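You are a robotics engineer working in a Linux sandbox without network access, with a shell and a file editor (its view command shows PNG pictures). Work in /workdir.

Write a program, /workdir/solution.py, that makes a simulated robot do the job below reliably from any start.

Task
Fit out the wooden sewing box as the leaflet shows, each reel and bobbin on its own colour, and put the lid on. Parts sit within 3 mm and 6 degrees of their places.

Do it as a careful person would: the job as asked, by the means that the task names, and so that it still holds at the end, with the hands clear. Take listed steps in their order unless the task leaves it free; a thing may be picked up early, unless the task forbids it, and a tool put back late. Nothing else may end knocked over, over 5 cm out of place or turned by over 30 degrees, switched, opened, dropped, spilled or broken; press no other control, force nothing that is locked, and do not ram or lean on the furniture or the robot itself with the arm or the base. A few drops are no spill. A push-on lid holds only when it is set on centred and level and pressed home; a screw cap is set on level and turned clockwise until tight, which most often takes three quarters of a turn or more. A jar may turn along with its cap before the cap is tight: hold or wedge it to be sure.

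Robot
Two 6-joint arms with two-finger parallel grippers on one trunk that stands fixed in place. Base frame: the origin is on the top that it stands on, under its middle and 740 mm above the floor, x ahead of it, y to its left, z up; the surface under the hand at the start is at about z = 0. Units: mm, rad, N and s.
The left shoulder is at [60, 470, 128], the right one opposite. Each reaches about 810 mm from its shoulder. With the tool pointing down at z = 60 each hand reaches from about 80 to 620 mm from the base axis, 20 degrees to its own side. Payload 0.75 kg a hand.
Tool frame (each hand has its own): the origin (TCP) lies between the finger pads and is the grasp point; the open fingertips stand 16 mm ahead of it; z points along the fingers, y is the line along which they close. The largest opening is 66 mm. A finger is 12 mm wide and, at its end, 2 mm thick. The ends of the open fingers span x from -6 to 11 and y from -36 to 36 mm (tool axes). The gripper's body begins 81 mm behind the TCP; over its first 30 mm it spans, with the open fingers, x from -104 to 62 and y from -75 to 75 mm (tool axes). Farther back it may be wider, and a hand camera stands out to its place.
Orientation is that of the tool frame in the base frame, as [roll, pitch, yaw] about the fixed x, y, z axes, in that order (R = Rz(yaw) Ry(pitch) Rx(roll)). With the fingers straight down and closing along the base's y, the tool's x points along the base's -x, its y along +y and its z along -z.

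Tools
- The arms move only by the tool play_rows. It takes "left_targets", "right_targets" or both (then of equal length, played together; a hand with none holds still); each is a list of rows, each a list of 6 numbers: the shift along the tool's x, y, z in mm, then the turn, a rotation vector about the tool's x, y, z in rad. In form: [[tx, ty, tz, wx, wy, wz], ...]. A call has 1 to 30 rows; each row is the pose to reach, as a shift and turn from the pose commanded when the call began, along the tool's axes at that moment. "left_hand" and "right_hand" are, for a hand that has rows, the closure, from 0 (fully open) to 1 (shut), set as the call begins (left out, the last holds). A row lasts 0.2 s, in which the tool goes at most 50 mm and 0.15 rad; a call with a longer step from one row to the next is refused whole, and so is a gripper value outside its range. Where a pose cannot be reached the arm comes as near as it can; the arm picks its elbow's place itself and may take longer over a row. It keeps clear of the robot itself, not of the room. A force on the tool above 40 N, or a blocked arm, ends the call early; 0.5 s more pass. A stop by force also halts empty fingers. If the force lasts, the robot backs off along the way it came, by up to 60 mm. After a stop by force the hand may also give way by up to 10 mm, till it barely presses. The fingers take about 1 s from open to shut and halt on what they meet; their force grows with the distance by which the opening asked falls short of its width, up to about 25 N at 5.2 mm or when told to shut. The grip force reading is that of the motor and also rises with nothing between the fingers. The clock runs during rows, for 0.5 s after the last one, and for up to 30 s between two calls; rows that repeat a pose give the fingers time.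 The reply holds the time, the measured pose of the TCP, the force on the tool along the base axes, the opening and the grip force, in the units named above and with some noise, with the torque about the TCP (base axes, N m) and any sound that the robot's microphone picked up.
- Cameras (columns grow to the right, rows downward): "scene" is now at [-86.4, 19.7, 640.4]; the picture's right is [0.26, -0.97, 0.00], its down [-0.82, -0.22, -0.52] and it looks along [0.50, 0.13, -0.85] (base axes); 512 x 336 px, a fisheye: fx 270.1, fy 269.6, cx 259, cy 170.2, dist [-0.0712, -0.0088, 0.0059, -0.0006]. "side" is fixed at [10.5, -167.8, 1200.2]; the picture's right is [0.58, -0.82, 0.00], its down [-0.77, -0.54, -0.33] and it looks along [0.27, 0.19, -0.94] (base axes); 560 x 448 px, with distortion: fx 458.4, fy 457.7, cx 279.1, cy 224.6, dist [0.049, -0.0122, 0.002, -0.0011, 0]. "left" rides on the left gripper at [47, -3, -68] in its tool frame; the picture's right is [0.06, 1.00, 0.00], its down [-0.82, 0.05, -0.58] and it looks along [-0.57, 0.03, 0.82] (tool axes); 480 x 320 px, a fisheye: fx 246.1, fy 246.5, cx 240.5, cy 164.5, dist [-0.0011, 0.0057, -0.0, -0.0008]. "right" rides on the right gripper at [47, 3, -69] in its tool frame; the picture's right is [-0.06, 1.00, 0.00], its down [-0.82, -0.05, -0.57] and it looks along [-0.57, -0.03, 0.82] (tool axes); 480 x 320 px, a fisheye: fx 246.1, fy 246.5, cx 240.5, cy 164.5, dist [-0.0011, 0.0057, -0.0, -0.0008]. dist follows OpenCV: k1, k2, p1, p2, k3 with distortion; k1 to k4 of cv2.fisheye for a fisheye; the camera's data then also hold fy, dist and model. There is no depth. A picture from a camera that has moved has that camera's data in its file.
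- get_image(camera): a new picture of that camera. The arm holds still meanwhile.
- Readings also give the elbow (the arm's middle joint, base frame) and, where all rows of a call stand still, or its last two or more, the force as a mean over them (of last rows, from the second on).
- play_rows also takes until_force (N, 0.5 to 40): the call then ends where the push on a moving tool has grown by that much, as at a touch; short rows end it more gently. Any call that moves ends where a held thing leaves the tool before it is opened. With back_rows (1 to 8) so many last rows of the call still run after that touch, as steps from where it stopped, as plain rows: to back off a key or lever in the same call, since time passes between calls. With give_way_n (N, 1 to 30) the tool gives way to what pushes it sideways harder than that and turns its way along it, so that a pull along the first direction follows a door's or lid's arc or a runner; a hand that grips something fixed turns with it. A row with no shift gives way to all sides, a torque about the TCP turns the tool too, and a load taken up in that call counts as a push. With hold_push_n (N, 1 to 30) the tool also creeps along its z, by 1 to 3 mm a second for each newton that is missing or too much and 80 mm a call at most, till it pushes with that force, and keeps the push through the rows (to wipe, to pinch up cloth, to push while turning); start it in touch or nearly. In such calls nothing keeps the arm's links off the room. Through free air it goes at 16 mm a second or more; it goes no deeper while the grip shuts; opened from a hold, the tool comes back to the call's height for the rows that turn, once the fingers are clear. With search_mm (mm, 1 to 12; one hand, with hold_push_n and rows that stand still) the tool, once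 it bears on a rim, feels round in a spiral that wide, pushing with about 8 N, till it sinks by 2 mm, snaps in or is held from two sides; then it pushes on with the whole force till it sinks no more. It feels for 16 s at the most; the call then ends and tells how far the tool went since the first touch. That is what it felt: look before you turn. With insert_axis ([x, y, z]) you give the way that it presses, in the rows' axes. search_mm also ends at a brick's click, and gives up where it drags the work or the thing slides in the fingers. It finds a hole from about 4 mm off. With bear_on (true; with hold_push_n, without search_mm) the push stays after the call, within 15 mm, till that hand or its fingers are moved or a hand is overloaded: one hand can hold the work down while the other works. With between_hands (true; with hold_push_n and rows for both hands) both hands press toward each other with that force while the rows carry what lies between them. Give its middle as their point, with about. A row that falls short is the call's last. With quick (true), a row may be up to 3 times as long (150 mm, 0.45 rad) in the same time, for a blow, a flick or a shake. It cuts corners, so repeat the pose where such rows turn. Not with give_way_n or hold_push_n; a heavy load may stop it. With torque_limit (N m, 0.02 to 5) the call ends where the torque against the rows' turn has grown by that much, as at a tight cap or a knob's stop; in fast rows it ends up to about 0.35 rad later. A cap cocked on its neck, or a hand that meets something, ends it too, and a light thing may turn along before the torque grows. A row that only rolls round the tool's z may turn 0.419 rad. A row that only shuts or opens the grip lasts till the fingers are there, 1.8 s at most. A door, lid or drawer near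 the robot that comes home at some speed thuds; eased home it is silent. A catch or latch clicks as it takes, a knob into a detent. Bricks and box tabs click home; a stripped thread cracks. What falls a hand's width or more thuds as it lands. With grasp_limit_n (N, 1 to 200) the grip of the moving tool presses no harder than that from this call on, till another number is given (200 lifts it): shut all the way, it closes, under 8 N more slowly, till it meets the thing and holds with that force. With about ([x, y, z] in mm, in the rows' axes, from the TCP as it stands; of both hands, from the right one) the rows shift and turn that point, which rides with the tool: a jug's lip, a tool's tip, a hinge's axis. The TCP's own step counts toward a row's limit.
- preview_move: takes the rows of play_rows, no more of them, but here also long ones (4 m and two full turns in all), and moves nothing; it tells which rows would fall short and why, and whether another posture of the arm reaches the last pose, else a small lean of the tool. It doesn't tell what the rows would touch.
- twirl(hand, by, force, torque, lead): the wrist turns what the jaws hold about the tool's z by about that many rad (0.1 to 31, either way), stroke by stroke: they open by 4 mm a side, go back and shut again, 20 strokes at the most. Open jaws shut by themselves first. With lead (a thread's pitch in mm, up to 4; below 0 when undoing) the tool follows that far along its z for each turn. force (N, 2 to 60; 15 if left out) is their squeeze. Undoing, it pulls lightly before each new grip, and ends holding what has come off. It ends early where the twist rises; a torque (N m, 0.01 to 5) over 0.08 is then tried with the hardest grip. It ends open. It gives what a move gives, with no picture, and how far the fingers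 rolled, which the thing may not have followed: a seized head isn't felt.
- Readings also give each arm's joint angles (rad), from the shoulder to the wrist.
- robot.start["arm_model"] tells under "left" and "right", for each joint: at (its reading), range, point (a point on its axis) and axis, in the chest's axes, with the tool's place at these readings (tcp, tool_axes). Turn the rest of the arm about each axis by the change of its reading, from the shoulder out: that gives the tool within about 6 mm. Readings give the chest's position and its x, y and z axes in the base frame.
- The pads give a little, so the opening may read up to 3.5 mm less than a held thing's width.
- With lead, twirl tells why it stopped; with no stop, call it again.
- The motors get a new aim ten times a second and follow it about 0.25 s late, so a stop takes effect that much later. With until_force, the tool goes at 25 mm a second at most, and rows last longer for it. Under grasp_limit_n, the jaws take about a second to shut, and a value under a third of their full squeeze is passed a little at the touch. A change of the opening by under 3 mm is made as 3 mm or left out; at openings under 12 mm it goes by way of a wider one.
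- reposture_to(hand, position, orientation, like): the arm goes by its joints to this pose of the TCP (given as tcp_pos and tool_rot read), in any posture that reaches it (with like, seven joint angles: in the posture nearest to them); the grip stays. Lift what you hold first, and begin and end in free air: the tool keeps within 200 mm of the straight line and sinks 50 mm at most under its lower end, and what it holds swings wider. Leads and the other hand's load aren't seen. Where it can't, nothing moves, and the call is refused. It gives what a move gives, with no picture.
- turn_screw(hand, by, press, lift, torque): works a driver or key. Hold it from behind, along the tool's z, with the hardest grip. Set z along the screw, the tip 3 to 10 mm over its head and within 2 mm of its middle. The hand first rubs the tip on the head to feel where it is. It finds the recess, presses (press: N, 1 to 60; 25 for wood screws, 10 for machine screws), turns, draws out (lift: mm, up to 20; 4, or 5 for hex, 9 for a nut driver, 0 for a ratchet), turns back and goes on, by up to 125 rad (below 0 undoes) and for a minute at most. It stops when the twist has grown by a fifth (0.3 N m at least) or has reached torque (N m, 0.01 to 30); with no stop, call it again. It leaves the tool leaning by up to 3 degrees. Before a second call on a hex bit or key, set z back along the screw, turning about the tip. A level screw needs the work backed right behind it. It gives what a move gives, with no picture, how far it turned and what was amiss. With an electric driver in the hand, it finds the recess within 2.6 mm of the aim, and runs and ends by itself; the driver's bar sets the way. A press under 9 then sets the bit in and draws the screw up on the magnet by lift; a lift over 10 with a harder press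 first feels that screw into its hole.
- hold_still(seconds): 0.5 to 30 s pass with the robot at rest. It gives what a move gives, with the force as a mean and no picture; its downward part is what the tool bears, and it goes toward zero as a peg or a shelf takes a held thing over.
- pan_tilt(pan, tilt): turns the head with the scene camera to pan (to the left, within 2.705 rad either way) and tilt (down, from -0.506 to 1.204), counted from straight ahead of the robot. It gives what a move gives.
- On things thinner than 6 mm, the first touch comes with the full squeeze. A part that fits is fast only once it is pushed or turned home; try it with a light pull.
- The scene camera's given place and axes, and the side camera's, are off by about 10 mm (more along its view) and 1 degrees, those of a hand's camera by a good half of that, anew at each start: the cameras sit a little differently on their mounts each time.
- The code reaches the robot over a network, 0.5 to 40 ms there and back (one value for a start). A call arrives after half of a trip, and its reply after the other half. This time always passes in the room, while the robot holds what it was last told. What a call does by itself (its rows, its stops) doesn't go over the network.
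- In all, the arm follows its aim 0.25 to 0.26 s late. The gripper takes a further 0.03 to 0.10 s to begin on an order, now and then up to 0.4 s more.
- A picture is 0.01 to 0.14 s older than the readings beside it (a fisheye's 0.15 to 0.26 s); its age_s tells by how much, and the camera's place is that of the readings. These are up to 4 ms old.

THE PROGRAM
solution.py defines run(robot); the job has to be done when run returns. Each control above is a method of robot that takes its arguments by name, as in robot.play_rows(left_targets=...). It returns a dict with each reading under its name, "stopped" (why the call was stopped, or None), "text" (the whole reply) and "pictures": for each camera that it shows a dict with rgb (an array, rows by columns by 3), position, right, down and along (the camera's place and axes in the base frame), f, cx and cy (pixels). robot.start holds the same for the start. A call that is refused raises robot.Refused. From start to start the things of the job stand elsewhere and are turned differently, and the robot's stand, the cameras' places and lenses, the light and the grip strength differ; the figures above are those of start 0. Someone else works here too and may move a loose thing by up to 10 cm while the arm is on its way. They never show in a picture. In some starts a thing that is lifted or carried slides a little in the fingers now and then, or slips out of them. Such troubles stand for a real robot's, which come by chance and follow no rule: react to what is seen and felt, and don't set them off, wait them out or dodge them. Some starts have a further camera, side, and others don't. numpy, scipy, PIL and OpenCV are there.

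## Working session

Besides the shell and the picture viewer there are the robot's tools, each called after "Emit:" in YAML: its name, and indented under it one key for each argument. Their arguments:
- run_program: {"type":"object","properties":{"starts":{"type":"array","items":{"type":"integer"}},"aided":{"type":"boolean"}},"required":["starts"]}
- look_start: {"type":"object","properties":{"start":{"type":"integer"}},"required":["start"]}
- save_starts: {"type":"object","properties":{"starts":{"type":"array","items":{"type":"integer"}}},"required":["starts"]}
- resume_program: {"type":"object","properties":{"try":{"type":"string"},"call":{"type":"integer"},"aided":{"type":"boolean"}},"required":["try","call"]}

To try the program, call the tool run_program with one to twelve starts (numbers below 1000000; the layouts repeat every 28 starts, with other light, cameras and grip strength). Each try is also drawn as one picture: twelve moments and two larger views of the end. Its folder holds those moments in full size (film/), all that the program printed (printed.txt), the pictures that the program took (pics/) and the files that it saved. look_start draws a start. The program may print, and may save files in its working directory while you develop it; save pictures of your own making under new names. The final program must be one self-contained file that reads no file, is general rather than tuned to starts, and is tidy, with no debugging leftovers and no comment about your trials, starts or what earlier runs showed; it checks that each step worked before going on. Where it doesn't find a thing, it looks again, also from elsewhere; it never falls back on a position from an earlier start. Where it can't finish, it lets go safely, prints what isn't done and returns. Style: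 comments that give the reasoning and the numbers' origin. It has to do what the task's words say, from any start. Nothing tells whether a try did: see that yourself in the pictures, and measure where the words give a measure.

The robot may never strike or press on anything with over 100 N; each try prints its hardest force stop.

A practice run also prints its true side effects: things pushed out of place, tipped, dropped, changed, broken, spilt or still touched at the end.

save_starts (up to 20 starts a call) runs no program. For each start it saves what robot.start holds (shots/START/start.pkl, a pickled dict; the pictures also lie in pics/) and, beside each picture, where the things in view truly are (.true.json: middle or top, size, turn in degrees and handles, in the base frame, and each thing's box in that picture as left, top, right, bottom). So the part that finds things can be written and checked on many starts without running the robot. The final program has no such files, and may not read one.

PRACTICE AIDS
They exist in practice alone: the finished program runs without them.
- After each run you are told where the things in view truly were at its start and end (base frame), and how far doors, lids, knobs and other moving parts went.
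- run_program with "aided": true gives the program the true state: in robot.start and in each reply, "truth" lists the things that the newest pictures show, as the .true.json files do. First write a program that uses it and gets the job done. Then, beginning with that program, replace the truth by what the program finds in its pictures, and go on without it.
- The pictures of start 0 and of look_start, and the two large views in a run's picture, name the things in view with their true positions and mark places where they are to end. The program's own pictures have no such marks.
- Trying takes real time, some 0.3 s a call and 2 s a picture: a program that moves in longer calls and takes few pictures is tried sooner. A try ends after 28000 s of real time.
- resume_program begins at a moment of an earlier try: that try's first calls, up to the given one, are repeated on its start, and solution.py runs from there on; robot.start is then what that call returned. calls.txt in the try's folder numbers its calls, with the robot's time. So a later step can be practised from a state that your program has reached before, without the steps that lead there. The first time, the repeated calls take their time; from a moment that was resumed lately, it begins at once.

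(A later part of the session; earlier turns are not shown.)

```bash
cd /workdir; cat src/l_job.py
```

```text
# ----------------------------------------------------------------------------------------------
# The job
# ----------------------------------------------------------------------------------------------
def rise_of(part, T):
    """The height of a part's underside at T; of a divider or the lid, that of its highest corner."""
    return T[2, 3] + (0 if part.round else np.abs(T[2, :2]) @ part.solids[0][3:5])


class Job(Finder):
    def approach(self, arm, thing, plan):
        """Bring the open hand over a thing and look again. Returns whether the plan still suits."""
        part, start = thing.shape, squared(thing.shape, thing.T)
        target, opening = start @ plan.take, opening_to_take(self.room, plan.span)
        try:
            self.rise(arm)
            self.travel(arm, shifted(target, way_in(target) * (above(target, start) - target)[2, 3]), **arm.opened(opening))
            if not arm.reaches(target):
                raise Trouble("the hand would come too near to the robot")
        except Trouble as trouble:
            note("refused", trouble)
            self.room.refused.append((arm.side, target))
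            return False
        view = self.look(arm)
        arm.plan, thing.T = plan, start
        if arm.mate.held:
            return bool(self.refit(thing, [view], 7))
        self.notice(view, [thing] if part.round else ())
        # The rack's turn may have been settled only now, which swaps a divider's ends.
        if norm(gap(thing.T, start)[3:]) > 0.3:
            return False
        if not self.refit(thing, [view], 7):
            thing.lose()
            self.notice(view)
            return False
        before, now = (pose_costs(self.room, arm.side, T @ plan.take, thing, T, opening, lenient=True) for T in (start, thing.T))
        suits = np.isfinite(now) and now < before + 6
        if not suits and norm(gap(thing.T, start)[:3]) < 3:
            self.room.refused.append((arm.side, target))
        return suits

    def grasp(self, arm, thing):
        """Go down round the thing, shut the fingers, and check that they hold it."""
        plan, target = arm.plan, thing.T @ arm.plan.take
        try:
            arm.come_down(shifted(target, 6 * way_in(target)), way_in(target))
        except Trouble:
            self.room.refused.append((arm.side, target))
            raise
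        if self.refit(thing, [self.look(arm)], 2) is False:
            if not arm.mate.held:
                thing.lose()
            raise Trouble("the " + thing.name + " has been moved")
        # For the 4 mm edges of a lying divider, the fingertips have to bear on what it lies on.
        target = raised(thing.T @ plan.take, -3 if thing.shape.flat and plan.span > 10 else 0)
        arm.creep(np.eye(4), target, 1.2)
        arm.grip(0)
        note("grasp", gap(arm.tool, target)[:3], arm.width)
        if not arm.holds():
            self.let_go(arm, opening_to_take(self.room, plan.span))
            thing.score = 0.0
            if not (thing.shape.round or arm.mate.held):
                thing.lose()
            raise Trouble("the fingers missed the " + thing.name)
        # The pads centre the thing. From here on its axes are those in which it will be left.
        hold = inv(arm.tool) @ thing.T
        hold[1, 3] -= (hold @ plan.take)[1, 3]
        arm.held, thing.handled, thing.taken_at = thing, True, thing.T
        arm.hold = arm.first_hold = hold @ plan.take @ inv(plan.leave)

    def choose(self, thing):
        """The best next move for a thing, of those whose poses the robot allows; a tight one if there is no other."""
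        room = self.room
        for room.gap, room.daring in ((15, 0), (7, 0), (7, 3)):
            for _ in range(25):
                plan = next_move(room, thing)
                if plan is None:
                    break
                # The robot also refuses a pose for which the other arm is in the way.
                arm = self.arms[plan.side]
                self.park(arm.mate)
                poses = squared(thing.shape, thing.T) @ plan.take, plan.goal @ plan.leave
                refused = [(plan.side, T) for T in poses if not arm.reaches(T, False)]
                if not refused:
                    return plan
                note("preview refused", plan.cost)
                room.refused += refused
        room.refused.clear()
        thing.score = 0.0
        raise Trouble("no hand can get at the " + thing.name)

    def fell_in(self, thing):
        """Whether a thing that slipped from the fingers has dropped into its seat."""
        if thing.T is not None and norm(thing.middle - apply(self.rig.box() @ thing.seat, UP * thing.shape.height / 2)) < 4:
            thing.seated = True
            self.inspect(thing, [])
        return thing.seated

    def take(self, thing):
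        """Find a thing and pick it up. Returns the arm that holds it, or None if that needs another go."""
        part = thing.shape
        for _ in range(3):
            if thing.T is None:
                self.seek(thing)
                if self.fell_in(thing):
                    return None
            if thing.T is not None and part.round and (part.shiny or lean(thing.T) > 0.06 or thing.score < part.clear):
                self.study(thing)
            if thing.T is not None:
                break
        else:
            raise Trouble("the " + thing.name + " is not to be found")
        plan = self.choose(thing)
        note("==", thing.name, plan.side, plan.onto, plan.cost, thing.T[:3, 3], lean(thing.T))
        arm = self.arms[plan.side]
        if not self.approach(arm, thing, plan):
            return None
        self.grasp(arm, thing)
        self.lift(arm)
        return arm

    def lift(self, arm):
        """Lift what the hand has just taken. If the rack comes along with a divider, put it back and try again.

        Leant outward by over the slot's play of 2.5 degrees, a divider jams; leant inward, it sheds the rack."""
        rack, start, foot = self.room.rack, arm.tool, arm.held.T[:3, 3]
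        racked = arm.held in dict(self.groups(rack)[0]) if rack.T is not None else False
        for inward in (2 * DEG, 4 * DEG, 6 * DEG):
            if racked:
                turn = rack.T[:3, 0] * inward * round(apply(inv(rack.T), foot)[1] / 32)
                arm.line(pose(foot, rot(turn)) @ pose(-foot) @ start, 8)
            self.rise(arm, 3)
            view = self.measure_load(arm, fresh=True)[0]
            if not racked or inward > 5 * DEG or self.stands(rack, view):
                return
            arm.come_down(raised(start, 20))
            arm.creep(np.eye(4), start, 2)

    def let_go(self, arm, opening, seated=False):
        self.carry(arm)
        arm.grip(opening)
        if arm.held:
            arm.held.seated, arm.held = seated, None
        self.rise(arm, 3)

    def post_helper(self, arm):
        """Bring the other hand's camera to where it sees the held thing from the side, and the box with it."""
        helper, part, seat = arm.mate, arm.held.shape, self.rig.box() @ arm.held.seat
        toward, lens = bearing(helper.side, seat[:3, 3]), self.lens[helper.side]
        options = np.array(list(itertools.product(toward + np.arange(-6, 7) * 0.25, np.array([50, 60, 68]) * DEG,
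                                                  (230, 270, 320), (70, 95, 120))))
        poses = np.array([camera_pose(np.r_[seat[:2, 3], z], *option) for *option, z in options])
        outline = outline_balls(part)[:, :3]
        P = np.vstack([apply(raised(seat, part.gate + 11), outline), apply(raised(seat, 15), outline)])
        shown = np.array([lens.sees(lens.pixels(apply(inv(T @ self.rig.mount(helper.side)), P))).mean() for T in poses])
        azimuth, slant, distance, _ = options.T
        cost = 3 * np.cos(azimuth - heading(seat)) ** 2 + abs(azimuth - toward) / 2 + distance / 100 - 2 * slant - 8 * shown
        poses = poses[np.argsort(cost)]
        for _ in range(3):
            view = self.go_and_look(helper, poses, 25)
            note("helper", view and view.box_fit and view.box_fit.share)
            if view is None or view.box_fit:
                break
            poses = poses[norm(poses[:, :3, 3] - helper.tool[:3, 3], axis=1) > 50]
        return helper if view and view.box_fit else None

    def respin(self, arm, goals, onto):
        """Choose among goals for the held thing as it now sits in the fingers, and a turn about its axis.

        Returns the goal's index; the thing's axes are turned to suit."""
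        thing, part = arm.held, arm.held.shape
        spins = np.array([flat_pose(0, 0, 0, a) for a in np.arange(0, 6.28, np.pi / 12 if part.round else np.pi)])
        cost = np.array([leave_costs(self.room, arm.side, goal @ spins @ inv(arm.hold), thing, goal, onto, arm.plan.span, True)
                         for goal in goals])
        note("spin", cost[0, 0], cost.min(1))
        cost[:, 0] -= 3
        if not np.isfinite(cost.min()):
            raise Trouble("there is no room for the hand as it holds the " + thing.name)
        i, k = np.unravel_index(cost.argmin(), cost.shape)
        arm.hold, arm.first_hold = arm.hold @ inv(spins[k]), arm.first_hold @ inv(spins[k])
        return i

    def arrive(self, arm):
        """Carry the held thing to above its seat, and make sure that the box is still there.

        Returns the arm that watches, if any, and where the thing is to be let go."""
        thing = arm.held
        for attempt in range(3):
            self.rise(arm)
            self.park(arm.mate)
            goals = seat_goals(self.room, thing)
            choice = self.respin(arm, goals, "seat")
            self.travel(arm, above(goals[choice] @ inv(arm.hold), goals[choice]))
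            view = self.measure_load(arm)[0]
            helper = None if thing.shape.round else self.post_helper(arm)
            fits = [v.box_fit for v in (self.measure_load(arm, helper) if helper else [view]) if v.box_fit]
            note("arrive", [(f.count, round(f.share, 2)) for f in fits])
            # Through the lid's glass the box is dim, so there it will also do that both cameras find it.
            plain = any(fit.share > (0.58 if thing.shape is LID else 0.66) - 0.1 * attempt for fit in fits)
            if plain or thing.shape is LID and len(fits) > 1:
                return helper, thing.shape.leaves[choice]
            self.find_box_again()
        raise Trouble("the box is not where it should be")

    def height(self, arm):
        """How far the held thing is above its seat."""
        self.carry(arm)
        off = inv(self.rig.box() @ arm.held.seat) @ arm.held.T
        note("off", off[:3, 3], rotvec(off) / DEG, arm.force)
        return rise_of(arm.held.shape, off)

    def downhill(self, arm):
        """If a divider or the lid has tipped with one end on the box's rim: the way from that end to the other."""
        part, seat = arm.held.shape, self.rig.box() @ arm.held.seat
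        off = inv(seat) @ arm.held.T
        ends = off[2, :2] * part.solids[0][3:5]
        return seat[:3, :2] @ (-np.sign(ends) * (np.abs(ends) > 1.5) * (seat[2, 3] + rise_of(part, off) > RIM - 2))

    def centre(self, arm, goal):
        """Steer the held thing, at the height that it has, to within 0.8 mm of a goal. Returns the miss."""
        for strides in range(9):
            miss = gap(goal, arm.tool @ arm.hold)
            if norm(miss[:2]) < 0.8 or strides == 8:
                note("centre", strides, miss[:3])
                return norm(miss[:2])
            arm.creep(arm.hold, raised(goal, -miss[2]))

    def press_home(self, arm, helper, at):
        """Lower a divider that is in its slots, or the lid, till it bears on its seat. Returns whether it does."""
        height = self.height(arm)
        for sway in (0, 0.6, 1.2, 1.8):
            # Halfway down, the notches of two dividers meet: that takes short strides again.
            if height > 30 and not sway:
                arm.creep(arm.hold, at(27), 3)
            if height < 15 or arm.creep(arm.hold, at(min(height, 22) - 7), 1, sway):
                arm.creep(arm.hold, at(-3), 2.5 - sway, sway)
            self.measure_load(arm, helper)
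            height = self.height(arm)
            # On its seat, the lid's highest corner measures up to 2.3 mm high; caught on the rim, 6 mm.
            if height < (3 if arm.held.shape is LID else 2):
                return True
            if height > arm.held.shape.free:
                break
            arm.come_down(at(height) @ inv(arm.hold))
        return False

    def insert(self, arm):
        """Fit the held thing in its seat and let go."""
        thing, part = arm.held, arm.held.shape
        helper, leave = self.arrive(arm)

        def at(height):
            return shifted(self.rig.box() @ thing.seat @ pose(UP * height, leave[:3, :3]), doubt)

        # What one picture tells least is how far off a small thing is: each attempt allows for another error.
        sight = unit(thing.middle - (arm.tool @ CAMERA[arm.side])[:3, 3]) * (1, 1, 0) * (part.round and part.width < 40)
        # A long thing tips in the fingers if one end is caught, so it is tried less far past its gate.
        end, bite, aside = leave[2, 3], 9 if part.round else 5, np.zeros(3)
        for attempt in range(6 if part.round else 10):
            doubt = sight * (0, 3, -3, 5.5, 0, -5.5)[attempt % 6] + aside
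            if slack(arm.side, arm.joints(at(end) @ inv(arm.hold))) < -0.015:
                raise Trouble("the seat is out of reach as the hand holds the " + thing.name)
            arm.come_down(at(max(part.gate, end) + (8 if part.round else 11)) @ inv(arm.hold))
            self.measure_load(arm, helper)
            note("over", self.height(arm))
            arm.creep(arm.hold, at(max(part.gate - bite, end)), 1, min(0.4 * attempt, 1.0 if part.round else 1.5))
            if not part.round:
                self.measure_load(arm, helper)
            if self.height(arm) > part.free:
                # It has under 1 mm of play, so the next attempt aims 0.5 mm away from an end that was caught.
                aside = aside if part.round else np.clip(aside + 0.5 * self.downhill(arm), -1, 1)
                continue
            if part.flat:
                # Inside the slots it is aimed at their middle: an end that rubs stays behind, and it jams.
                doubt = np.zeros(3)
                arm.creep(arm.hold, at(part.gate - 13), 2)
                self.measure_load(arm, helper)
                if self.height(arm) > part.free - 3:
                    continue
            if part.round and end < part.gate - bite:
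                arm.creep(arm.hold, at(end), 3)
                if self.height(arm) > part.free - 2.5:
                    continue
            # Nothing guides a wide part as it falls the last few mm: off centre it lands on its ring.
            if part.width > 40 and self.centre(arm, at(end)) > 1.4 + 0.3 * attempt:
                continue
            if part.round or self.press_home(arm, helper, at):
                note("attempts", attempt + 1)
                return self.let_go(arm, opening_to_leave(part.width) + 10 * (part is LID), True)
        raise Trouble("the " + thing.name + " would not go in")

    def rested(self, arm, goal):
        """A pose on the table for the held thing, raised by as much as the fingertips stand out under it."""
        balls = hand_balls(arm.plan.span + 12)
        return raised(goal, max(1 - (apply(goal @ inv(arm.hold), balls[:, :3])[:, 2] - balls[:, 3]).min(), 0))

    def set_down(self, arm, goal):
        """Stand or lay the held thing on the table; going 3 mm too low makes sure that it is down."""
        thing = arm.held
        if lean(goal) < 0.1:
            self.respin(arm, [self.rested(arm, goal)], "table")
        self.travel(arm, above(goal @ inv(arm.hold), goal))
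        self.measure_load(arm)
        end = self.rested(arm, goal)
        if not arm.reaches(end @ inv(arm.hold)):
            raise Trouble("the hand would come too near to the robot")
        arm.come_down(raised(end, 12) @ inv(arm.hold))
        arm.creep(arm.hold, raised(end, -3), 2)
        self.let_go(arm, arm.plan.span + 12)
        thing.T, thing.score = goal, 0.7
        self.notice(self.look(arm))

    def hand_over(self, giver, goal):
        """Pass the held thing to the other hand."""
        thing, taker = giver.held, giver.mate
        self.park(taker)
        self.travel(giver, goal @ inv(giver.hold))
        self.measure_load(giver)
        for _ in range(3):
            self.carry(giver)
            options = plans(self.room, thing, thing.T, seat_goals(self.room, thing), "seat", [taker.side], [self.figure(giver)])
            if options and self.approach(taker, thing, options[0]):
                break
        else:
            raise Trouble("the other hand can't take the " + thing.name)
        self.grasp(taker, thing)
        giver.grip(opening_to_take(self.room, giver.plan.span))
        giver.held = None
        giver.line(giver.tool @ pose((0, 0, -50)), 20)
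        self.park(giver)
        self.measure_load(taker, fresh=True)

    def deliver(self, arm):
        """Bring the held thing where the arm's plan wants it."""
        thing, plan = arm.held, arm.plan
        if plan.onto == "table":
            return self.set_down(arm, plan.goal)
        if plan.onto == "hand":
            self.hand_over(arm, plan.goal)
            return self.deliver(arm.mate)
        self.insert(arm)
        self.inspect(thing, [self.look(arm)])

    def sits(self, thing, views):
        """Whether these views together show a thing in its seat: True, False, or None if they leave it open."""
        part, seat = thing.shape, self.rig.box() @ thing.seat
        prior = information((3, 3, 1.5), 0.08 if part.round else 0.02)
        fit = max((self.fit(thing, views, raised(seat, dz), prior, (4, 3, 2)) for dz in (0, 4, 8)),
                  key=lambda f: f.share - 0.01 * (f.T[2, 3] - seat[2, 3]))
        exact = self.fit(thing, views, seat, information(0.3, 0.005), (3, 2))
        off = inv(seat) @ fit.T
        aside = norm(apply(off, UP * part.height / 2)[:2])
        note("sits", thing.name, len(views), fit.count, fit.share, exact.share, aside, rise_of(part, off), lean(off) / DEG)
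        # Edges alone won't do: the bare post has the thimble's, and the yellow bobbin has few on its yellow spot.
        there = not part.round or any(presence(v, part, seat, self.backdrop(v, [thing])[0]) > 1 / 3 for v in views)
        note("there", there)
        # Just inside the task's 3 mm and 6 degrees. But a small part can neither hang nor lean halfway down its
        # peg or socket, and the thimble's lower rim is so faint that even two views may put it 7 mm high.
        small = part.round and part.width < 40
        low = rise_of(part, off) < (7.5 if small and len(views) > 1 else 2.5)
        within = aside < 2.8 and low and (small or lean(off) < 5.5 * DEG)
        if there and within and fit.count > 20 and fit.share > 0.45:
            return True
        elsewhere = fit.share > max(0.45, exact.share + 0.12) or exact.share < 0.2 and thing.name != "yellow bobbin"
        return False if fit.count > 60 and (elsewhere or not there) else None

    def inspect(self, thing, first):
        """Make sure that a thing sits, with up to four views if the first don't show it. One that doesn't is loose again."""
        part, views, verdict = thing.shape, [], None
        more = self.close_views(apply(self.rig.box() @ thing.seat, UP * part.height), 200 + part.half_length / 2, 30)
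        for count, view in enumerate(itertools.chain(first, more), 1):
            if view.box_seen is not None:
                views.append(view)
            for seen in views:
                seen.T = self.rig.box() @ inv(seen.box_seen)
            scene = self.room.scene([thing])
            views = [v for v in views if self.in_view(v, part, self.rig.box() @ thing.seat, scene + v.others) > 0.2]
            # A wide part has play in its ring, and one view can't tell its height from its place.
            if count >= len(first) and len(views) > (part.width > 40):
                verdict = self.sits(thing, views)
            if verdict or len(views) > 3:
                break
        if verdict is False:
            thing.seated, thing.T, thing.score = False, self.rig.box() @ thing.seat, 0.0

    def put_aside(self, arm):
        """Change the arm's plan: the held thing goes onto the table, to be taken anew."""
        thing, plan = arm.held, arm.plan
        # A divider that is held by its edges can only be laid flat.
        rests = LYING_DIVIDER if thing.shape.flat and plan.span > 10 else [np.eye(4)]
        outline, yaws = outline_balls(thing.shape), heading(thing.taken_at) + np.arange(12) * np.pi / 6
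        for place in [*free_spots(self.room, thing, [arm.side], 8), thing.taken_at[:2, 3]]:
            goals = np.array([flat_pose(*place, 0, yaw) @ rest for yaw in yaws for rest in rests])
            tools = np.array([self.rested(arm, goal) for goal in goals]) @ inv(arm.hold)
            cost = pose_costs(self.room, arm.side, tools, thing, goals[0], plan.span + 12)
            room_left = self.room.distances(placed(goals, outline[:, :3]), outline[:, 3], [thing], [(self.room.feet, np.eye(4))])
            cost += np.where(room_left[:, 1:].min(1) > 4, 0, np.inf)
            if np.isfinite(cost.min()):
                plan.goal, plan.onto = goals[cost.argmin()], "table"
                return

    def recover(self):
        """After trouble, lift the hands clear and see what they still hold."""
        for arm in self.arms.values():
            try:
                arm.play([arm.aim])
                if arm.held and not arm.holds():
                    self.carry(arm)
                    arm.held.lose()
                    arm.held = None
                self.rise(arm)
                if arm.held:
                    self.measure_load(arm)
                    self.rise(arm)
            except FAULTS:
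                continue

    def holder(self):
        return next((arm for arm in self.arms.values() if arm.held), None)

    def fit_in(self, thing):
        """Take a thing to its seat, by way of the table or the other hand if need be. Returns whether it sits."""
        troubles = 0
        self.room.refused.clear()
        for _ in range(30):
            if thing.seated or troubles > (11 if self.holder() else 7):
                break
            try:
                arm = self.holder() or self.take(thing)
                if arm:
                    self.deliver(arm)
            except FAULTS as trouble:
                note("TROUBLE", repr(trouble))
                print(trouble)
                troubles += 1
                self.recover()
                # A new grasp may help; but a divider or the lid is awkward to put down, so it gets more tries first.
                if self.holder() and troubles % (2 if thing.shape.round else 4) == 0:
                    self.put_aside(self.holder())
        if self.holder():
            raise Trouble("the " + thing.name + " can't be put down")
        return thing.seated

    def fit_all(self, things):
        """Fit these things in their order and look them over; what doesn't sit then gets a second go."""
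        for _ in range(2):
            for thing in things:
                TAG[0] = thing.name
                if not self.fit_in(thing) and not thing.shape.round:
                    return False
            TAG[0] = "review"
            views = list(itertools.islice(self.close_views(apply(self.rig.box(), UP * 30), 250, 20), 2))
            for thing in [t for t in things if t.seated]:
                self.inspect(thing, views)
            if all(thing.seated for thing in things):
                return True
        return False

    def work(self):
        *parts, lid = self.room.kit
        self.get_ready()
        self.sweep(np.ones(len(TABLE_POINTS), np.float32), lambda: all(t.score > t.shape.clear for t in parts[3:]))
        for large in (self.room.board, lid, self.room.rack):
            self.examine(large)
        if self.fit_all(parts[:3]) and self.fit_all(parts):
            self.fit_all([lid])

    def stand_down(self, arm):
        """Take a hand clear of the work. What it still holds is lowered till it bears on something, and left there."""
        if arm.held:
            self.carry(arm)
            lowest = apply(arm.held.T, outline_balls(arm.held.shape)[:, :3])[:, 2].min()
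            with contextlib.suppress(Trouble):
                arm.creep(np.eye(4), raised(arm.tool, -lowest - 3), 4)
            self.let_go(arm, arm.plan.span + 12)
        self.park(arm)


def run(robot):
    job = Job(robot)
    try:
        job.work()
    except FAULTS as trouble:
        print(trouble)
    for arm in job.arms.values():
        try:
            job.stand_down(arm)
        except FAULTS as trouble:
            print(trouble)
    left = [thing.name for thing in job.room.kit if not thing.seated]
    print("Not done: " + ", ".join(left) if left else "The box is fitted out and its lid is on.")
```

```bash
cd /workdir; cat src/j_worker.py
```

```text
# ----------------------------------------------------------------------------------------------
# Moving the hands about and measuring with their cameras
# ----------------------------------------------------------------------------------------------
PARK = {"left": pose((320, 420, 240), pointing()), "right": pose((320, -420, 240), pointing())}


def camera_pose(target, azimuth, slant, distance):
    """The tool's pose for a look at target: toward azimuth, slant off the vertical, from that far.

    The camera looks 35 degrees off the fingers; the target comes 12 degrees off its axis, clear of them."""
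    R = pointing(azimuth, slant - 23 * DEG)
    ray = np.array([np.cos(azimuth) * np.sin(slant), np.sin(azimuth) * np.sin(slant), -np.cos(slant)])
    return pose(target - ray * distance - R @ (47, 0, -68.5), R)


def bearing(side, point):
    return np.arctan2(point[1] - SHOULDER[side][1], point[0] - SHOULDER[side][0])


def spacing_for(shape):
    return 1.3 if getattr(shape, "round", False) else 2.5


def in_axes(R, info):
    """An information matrix for a thing's own axes R, along the room's axes."""
    R = np.kron(np.eye(2), R[:3, :3])
    return R @ info @ R.T


def between_pads(hold):
    """A divider's pose in the tool's axes, put square to the flat pads and midway between them."""
    x, y = unit(hold[:3, 0] * (1, 0, 1)), np.array([0, np.sign(hold[1, 1]), 0])
    return pose(hold[:3, 3] * (1, 0, 1), np.stack([x, y, np.cross(x, y)], 1))


class Worker:
    def __init__(self, robot):
        self.robot, self.rig = robot, Rig()
        self.room = Room(self.rig)
        self.arms = {side: Arm(robot, self.rig, side) for side in SHOULDER}
        self.arms["left"].mate, self.arms["right"].mate = self.arms["right"], self.arms["left"]

    def figure(self, arm):
        return arm_figure(arm.side, arm.tool, arm.q, arm.width)

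    def clearance(self, arm, T, q):
        """The least distance of the arm and its load from anything, for each pose T with joints q."""
        balls = hand_balls(arm.width)
        if arm.held:
            load = outline_balls(arm.held.shape)
            balls = np.vstack([balls, np.c_[apply(arm.hold, load[:, :3]), load[:, 3]]])
        # The other arm gets 17 mm more: its errors add to this one's, and its figure is rough.
        shape, place = self.figure(arm.mate)
        shape.solids = np.array(shape.solids) + (0, 0, 0, 0, 0, 17, 17)
        return self.room.hand_distances(arm.side, T, q, balls, [arm.held], [(shape, place)]).min(1)

    def arch(self, arm, start, end, margin, count):
        """A way between two sets of joint angles, arched as high as it takes to keep a margin; or None."""
        s = np.linspace(0, 1, 41)[:, None]
        low, high = np.minimum(RANGE[arm.side][0], start), np.maximum(RANGE[arm.side][1], start)
        arches = [(0, 0), (0, 0.12), (0.12, 0.12), (0, 0.35), (0.06, 0), (0.25, -0.15), (0.25, 0.3), (0.5, -0.35), (0.55, 0)]
        for steep, (shoulder, elbow) in itertools.product((1.5, 6), arches[:count]):
            arch = np.minimum(1, steep * np.sin(np.pi * s)) * (0, -shoulder, -elbow, 0, shoulder + elbow, 0)
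            path = np.clip(start + s * (end - start) + arch, low, high)
            tools = np.array([self.rig.tool(arm.side, q) for q in path])
            d = self.clearance(arm, tools, path)
            gone = np.r_[0, np.cumsum(norm(np.diff(tools[:, :3, 3], axis=0), axis=1))]
            # Where the way begins or ends closer than the margin, it only has to gain room from there.
            ramp = np.minimum(d[0] + gone / 10, d[-1] + (gone[-1] - gone) / 10) - 1
            if (d > np.minimum(margin, ramp)).all() and (count == len(arches) or d[-1] > margin):
                return path
        return None

    def route(self, arm, T):
        """The joints' way to T, or None. If need be the arm swings round in an upright posture, clear of the wall."""
        start, end = arm.q, self.rig.joints(arm.side, T)
        if not np.isfinite(end).all():
            return None
        half, inward = (start + end) / 2, -0.5 * np.sign(SHOULDER[arm.side][1])
        detours = [[]] + [[np.array([waist, shoulder, elbow, 0, np.pi - shoulder - elbow, roll]) for waist, roll in stops]
                          for shoulder, elbow in ((-0.05, 1.55), (0.15, 1.25), (-0.25, 1.6), (0.1, 1.75))
                          for stops in ([half[[0, 5]]], [start[[0, 5]], end[[0, 5]]], [(inward, start[5]), (inward, end[5])])]
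        # 8 mm to spare; or else 3, or as much as the arm has now.
        for margin in (8, min(3, self.clearance(arm, arm.tool[None], start[None])[0] - 1)):
            for stops in detours:
                path = start[None]
                for stop in [*stops, end]:
                    leg = self.arch(arm, path[-1], stop, margin, 9 if stop is end else 4)
                    if leg is None:
                        break
                    path = np.vstack([path, leg[1:]])
                else:
                    return path
        return None

    def travel(self, arm, T, rest=3, **options):
        path = self.route(arm, T)
        if path is None:
            raise Trouble("there is no clear way for the " + arm.side + " arm")
        arm.tweak = np.eye(4)
        arm.follow(path, 42, rest, **options)
        self.carry(arm)

    def carry(self, arm):
        if arm.held:
            arm.held.T = arm.tool @ arm.hold

    def rise(self, arm, rest=0):
        """Lift the hand straight up, till it and its load are over the box's rim and over the lid's knob."""
        pad, lid = apply(arm.tool, PAD), self.room.kit[-1]
        lowest, level = pad[2] - 9, CARRY_LEVEL
        if arm.held:
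            lowest = min(lowest, apply(arm.tool @ arm.hold, outline_balls(arm.held.shape)[:, :3])[:, 2].min())
        elif lid in self.room.things() and norm((lid.middle - pad)[:2]) < 60:
            level = max(level, lid.T[2, 3] + LID.height + 12)
        lift = level - lowest
        while lift > 3 and slack(arm.side, arm.joints(raised(arm.tool, lift))) < -0.02:
            lift -= 3
        if lift > 3:
            arm.line(raised(arm.tool, lift), 25, rest)
        self.carry(arm)

    def park(self, arm):
        if norm(arm.tool[:3, 3] - PARK[arm.side][:3, 3]) > 40:
            self.rise(arm)
            self.travel(arm, PARK[arm.side], 0)

    def go_and_look(self, arm, poses, slide=0):
        """A picture from the first of these tool poses that the arm can get to, or None."""
        self.rise(arm)
        poses = np.array(poses)
        q = self.rig.joints(arm.side, poses)
        ok = np.flatnonzero(slack(arm.side, q) > 0.04)
        for i in ok[self.clearance(arm, poses[ok], q[ok]) > 18][:4] if len(ok) else ():
            try:
                self.travel(arm, poses[i], **arm.opened(FULL_OPENING))
                return self.look(arm, slide)
            except Trouble:
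                continue
        return None

    def look(self, arm, slide=0):
        """A picture, placed by the box if enough of that is in it."""
        view = arm.look()
        self.carry(arm)
        view.others = [self.figure(arm.mate)]
        # The lid's glass dims the box's edges, the most for the hand that holds the lid.
        least = {arm.held: 0.35, arm.mate.held: 0.48}.get(self.room.kit[-1], 0.55)
        view.box_fit = see_box(self.rig, arm, view, self.room.scene([self.room.box]) + view.others, slide, least)
        return view

    def fit(self, thing, views, guess, prior, reaches, begin=None):
        """Fit a thing to pictures. Seen from the side, a held one has to do without a known backdrop."""
        others, shape = self.room.scene([thing]), thing.shape
        return Fit(lambda T: [visible_edges(v, shape, T, others + v.others, spacing_for(shape), v.from_the_side)
                              for v in views], guess, prior, reaches, begin)

    def swung(self, arm, view, tool, guess):
        """The guess for a held thing, after the swing and slide between the pads that suits a side view best."""
        others, pad, span = self.room.scene([arm.held]) + view.others, tool @ pose(PAD), np.linspace(-1, 1, 81)
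        # A slide is sought within 16 mm of where the thing was to be grasped, so that errors can't add up.
        held_at = apply(inv(guess), pad[:3, 3])[0]
        slides = held_at - np.copysign(apply(arm.plan.leave, PAD)[0], held_at) + 16 * span
        for swings, along, up in ((24 * span, [0], 9 * span[::5]), (1.2 * span[::10], [0], 3 * span[::10]),
                                  ([0], slides, [0])):
            edges = visible_edges(view, arm.held.shape, guess, others, 3 if len(up) > 1 else 1.5, True)
            if len(along) > 1:
                # Only the ends and the notches tell of a slide. The notches count threefold, for an end
                # may stand right before a like edge of the box.
                weights = (np.abs(edges.D[:, 0]) < 0.5) * np.where(np.abs(edges.P[:, 0]) < 50, 3, 1)
                edges = Edges(view, *(np.repeat(a, weights, 0) for a in (edges.P, edges.D, edges.change)))
            if len(edges) > 20:
                slips = np.array(list(itertools.product(swings, along, up)))
                poses = np.array([shifted(pad @ pose(R=rot((0, a * DEG, 0))) @ inv(pad) @ guess, guess[:3, :3] @ (x, 0, z))
                                  for a, x, z in slips])
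                moves = view.project(placed(poses, edges.P))
                score = edges.suits(guess, 70, moves - edges.where(guess)[0]) - np.abs(slips) @ (0.002, 0.006, 0.006)
                guess = poses[score.argmax()]
        return guess

    def slid(self, thing, view, guess, reach):
        """The guess, slid across the picture by up to reach mm to where the thing's edges suit best."""
        edges = visible_edges(view, thing.shape, guess, self.room.scene([thing]) + view.others, spacing_for(thing.shape))
        pixels = min(reach * view.f / norm(guess[:3, 3] - view.T[:3, 3]), 30)
        return edges.slid(guess, round(pixels)) if len(edges) > 10 else guess

    def refit(self, thing, views, spread):
        """Measure a thing at rest anew, within some spread (mm) of where it was.

        Returns whether it is there; None if the pictures don't tell."""
        tipped = 0.05 < lean(thing.T) < 1.4
        turn = (0.08, 0.08, 0.05) if tipped else (0.012, 0.012, 0.05) if lean(thing.T) < 1 else (0.04, 0.04, 0.15)
        prior = information((spread, spread, 2), turn)
        fits = [self.fit(thing, views, thing.T, prior, (4, 3, 2), begin)
                for begin in (thing.T, self.slid(thing, views[-1], thing.T, 1.5 * spread))]
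        fit = max(fits, key=lambda f: f.share)
        note("refit", thing.name, fit.count, fit.share, gap(fit.T, thing.T)[:3])
        if fit.count < 15 or fit.share < 0.35:
            return False if fit.count > 40 and fit.share < 0.15 else None
        thing.T = fit.T
        return True

    def stands(self, thing, view):
        """Whether a view shows a large thing within some 8 mm of its place on the table."""
        prior = information((4, 4, 1), (0.005, 0.005, 0.04))
        fits = [self.fit(thing, [view], thing.T, prior, (6, 4, 2), T) for T in (thing.T, self.slid(thing, view, thing.T, 8))]
        note("stands", [(fit.count, round(fit.share, 2)) for fit in fits])
        return any(fit.count < 30 or fit.share > 0.38 for fit in fits)

    def measure_load(self, arm, helper=None, fresh=False):
        """Look at what the hand holds. Returns the pictures; the helper's shows a long thing from the side."""
        thing, part, eyes = arm.held, arm.held.shape, [arm, helper] if helper else [arm]
        if not arm.holds():
            raise Trouble("the " + thing.name + " has slipped from the fingers")
        views = [self.look(eye) for eye in eyes]
        for eye, view in zip(eyes, views):
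            anchor(self.rig, eye, view)
            view.from_the_side = eye is helper
        tool = views[0].T @ inv(self.rig.mount(arm.side))
        edge_on = part.flat and arm.width < 10
        guess = tool @ (between_pads(arm.first_hold) if edge_on else arm.first_hold)
        # The pads fix the thing along their y; along x and z, and about y, it can slip.
        close = information((1.5, 0.6, 1.5), (0.02, 0.02, 0.01)) if fresh else information((0.4, 0.3, 0.4), 0.006)
        loose = in_axes(tool, information((4, 0.6, 4), (0.03, 0.12, 0.01)))
        if helper:
            guess = self.swung(arm, views[1], tool, guess)
            close = information((1.5, 0.4, 1.5), (0.006, 0.02, 0.006))
        fit = kept = self.fit(thing, views, guess, in_axes(tool, close), (4, 3, 2))
        # Chance may suit a few edges better elsewhere, so it takes a clear gain to believe in a slip.
        # A divider is seen edge on by the hand that holds it: only the helper can tell how that has slipped.
        if kept.share < 0.62 and not helper and not edge_on:
            begins = [guess, self.slid(thing, views[0], guess, 8), raised(guess, -5)]
            begins += [tool @ pose(PAD, rot((0, a, 0))) @ pose(-PAD) @ arm.first_hold
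                       for a in np.outer((1, 2, 3, 4.5, 6), (-0.06, 0.06)).ravel() if kept.share < 0.5]
            moved = max((self.fit(thing, views, guess, loose, (8, 5, 3, 2), T) for T in begins), key=lambda f: f.share)
            if moved.share > max(kept.share + 0.2, 0.55):
                fit = moved
        note("load", kept.count, kept.share, fit.share, gap(inv(tool) @ fit.T, arm.first_hold) * (1, 1, 1, 57, 57, 57), "w", arm.width)
        if fit.share > 0.25:
            arm.hold = inv(tool) @ fit.T
            if fresh or helper or fit is not kept:
                arm.first_hold = arm.hold
        self.carry(arm)
        return views
```

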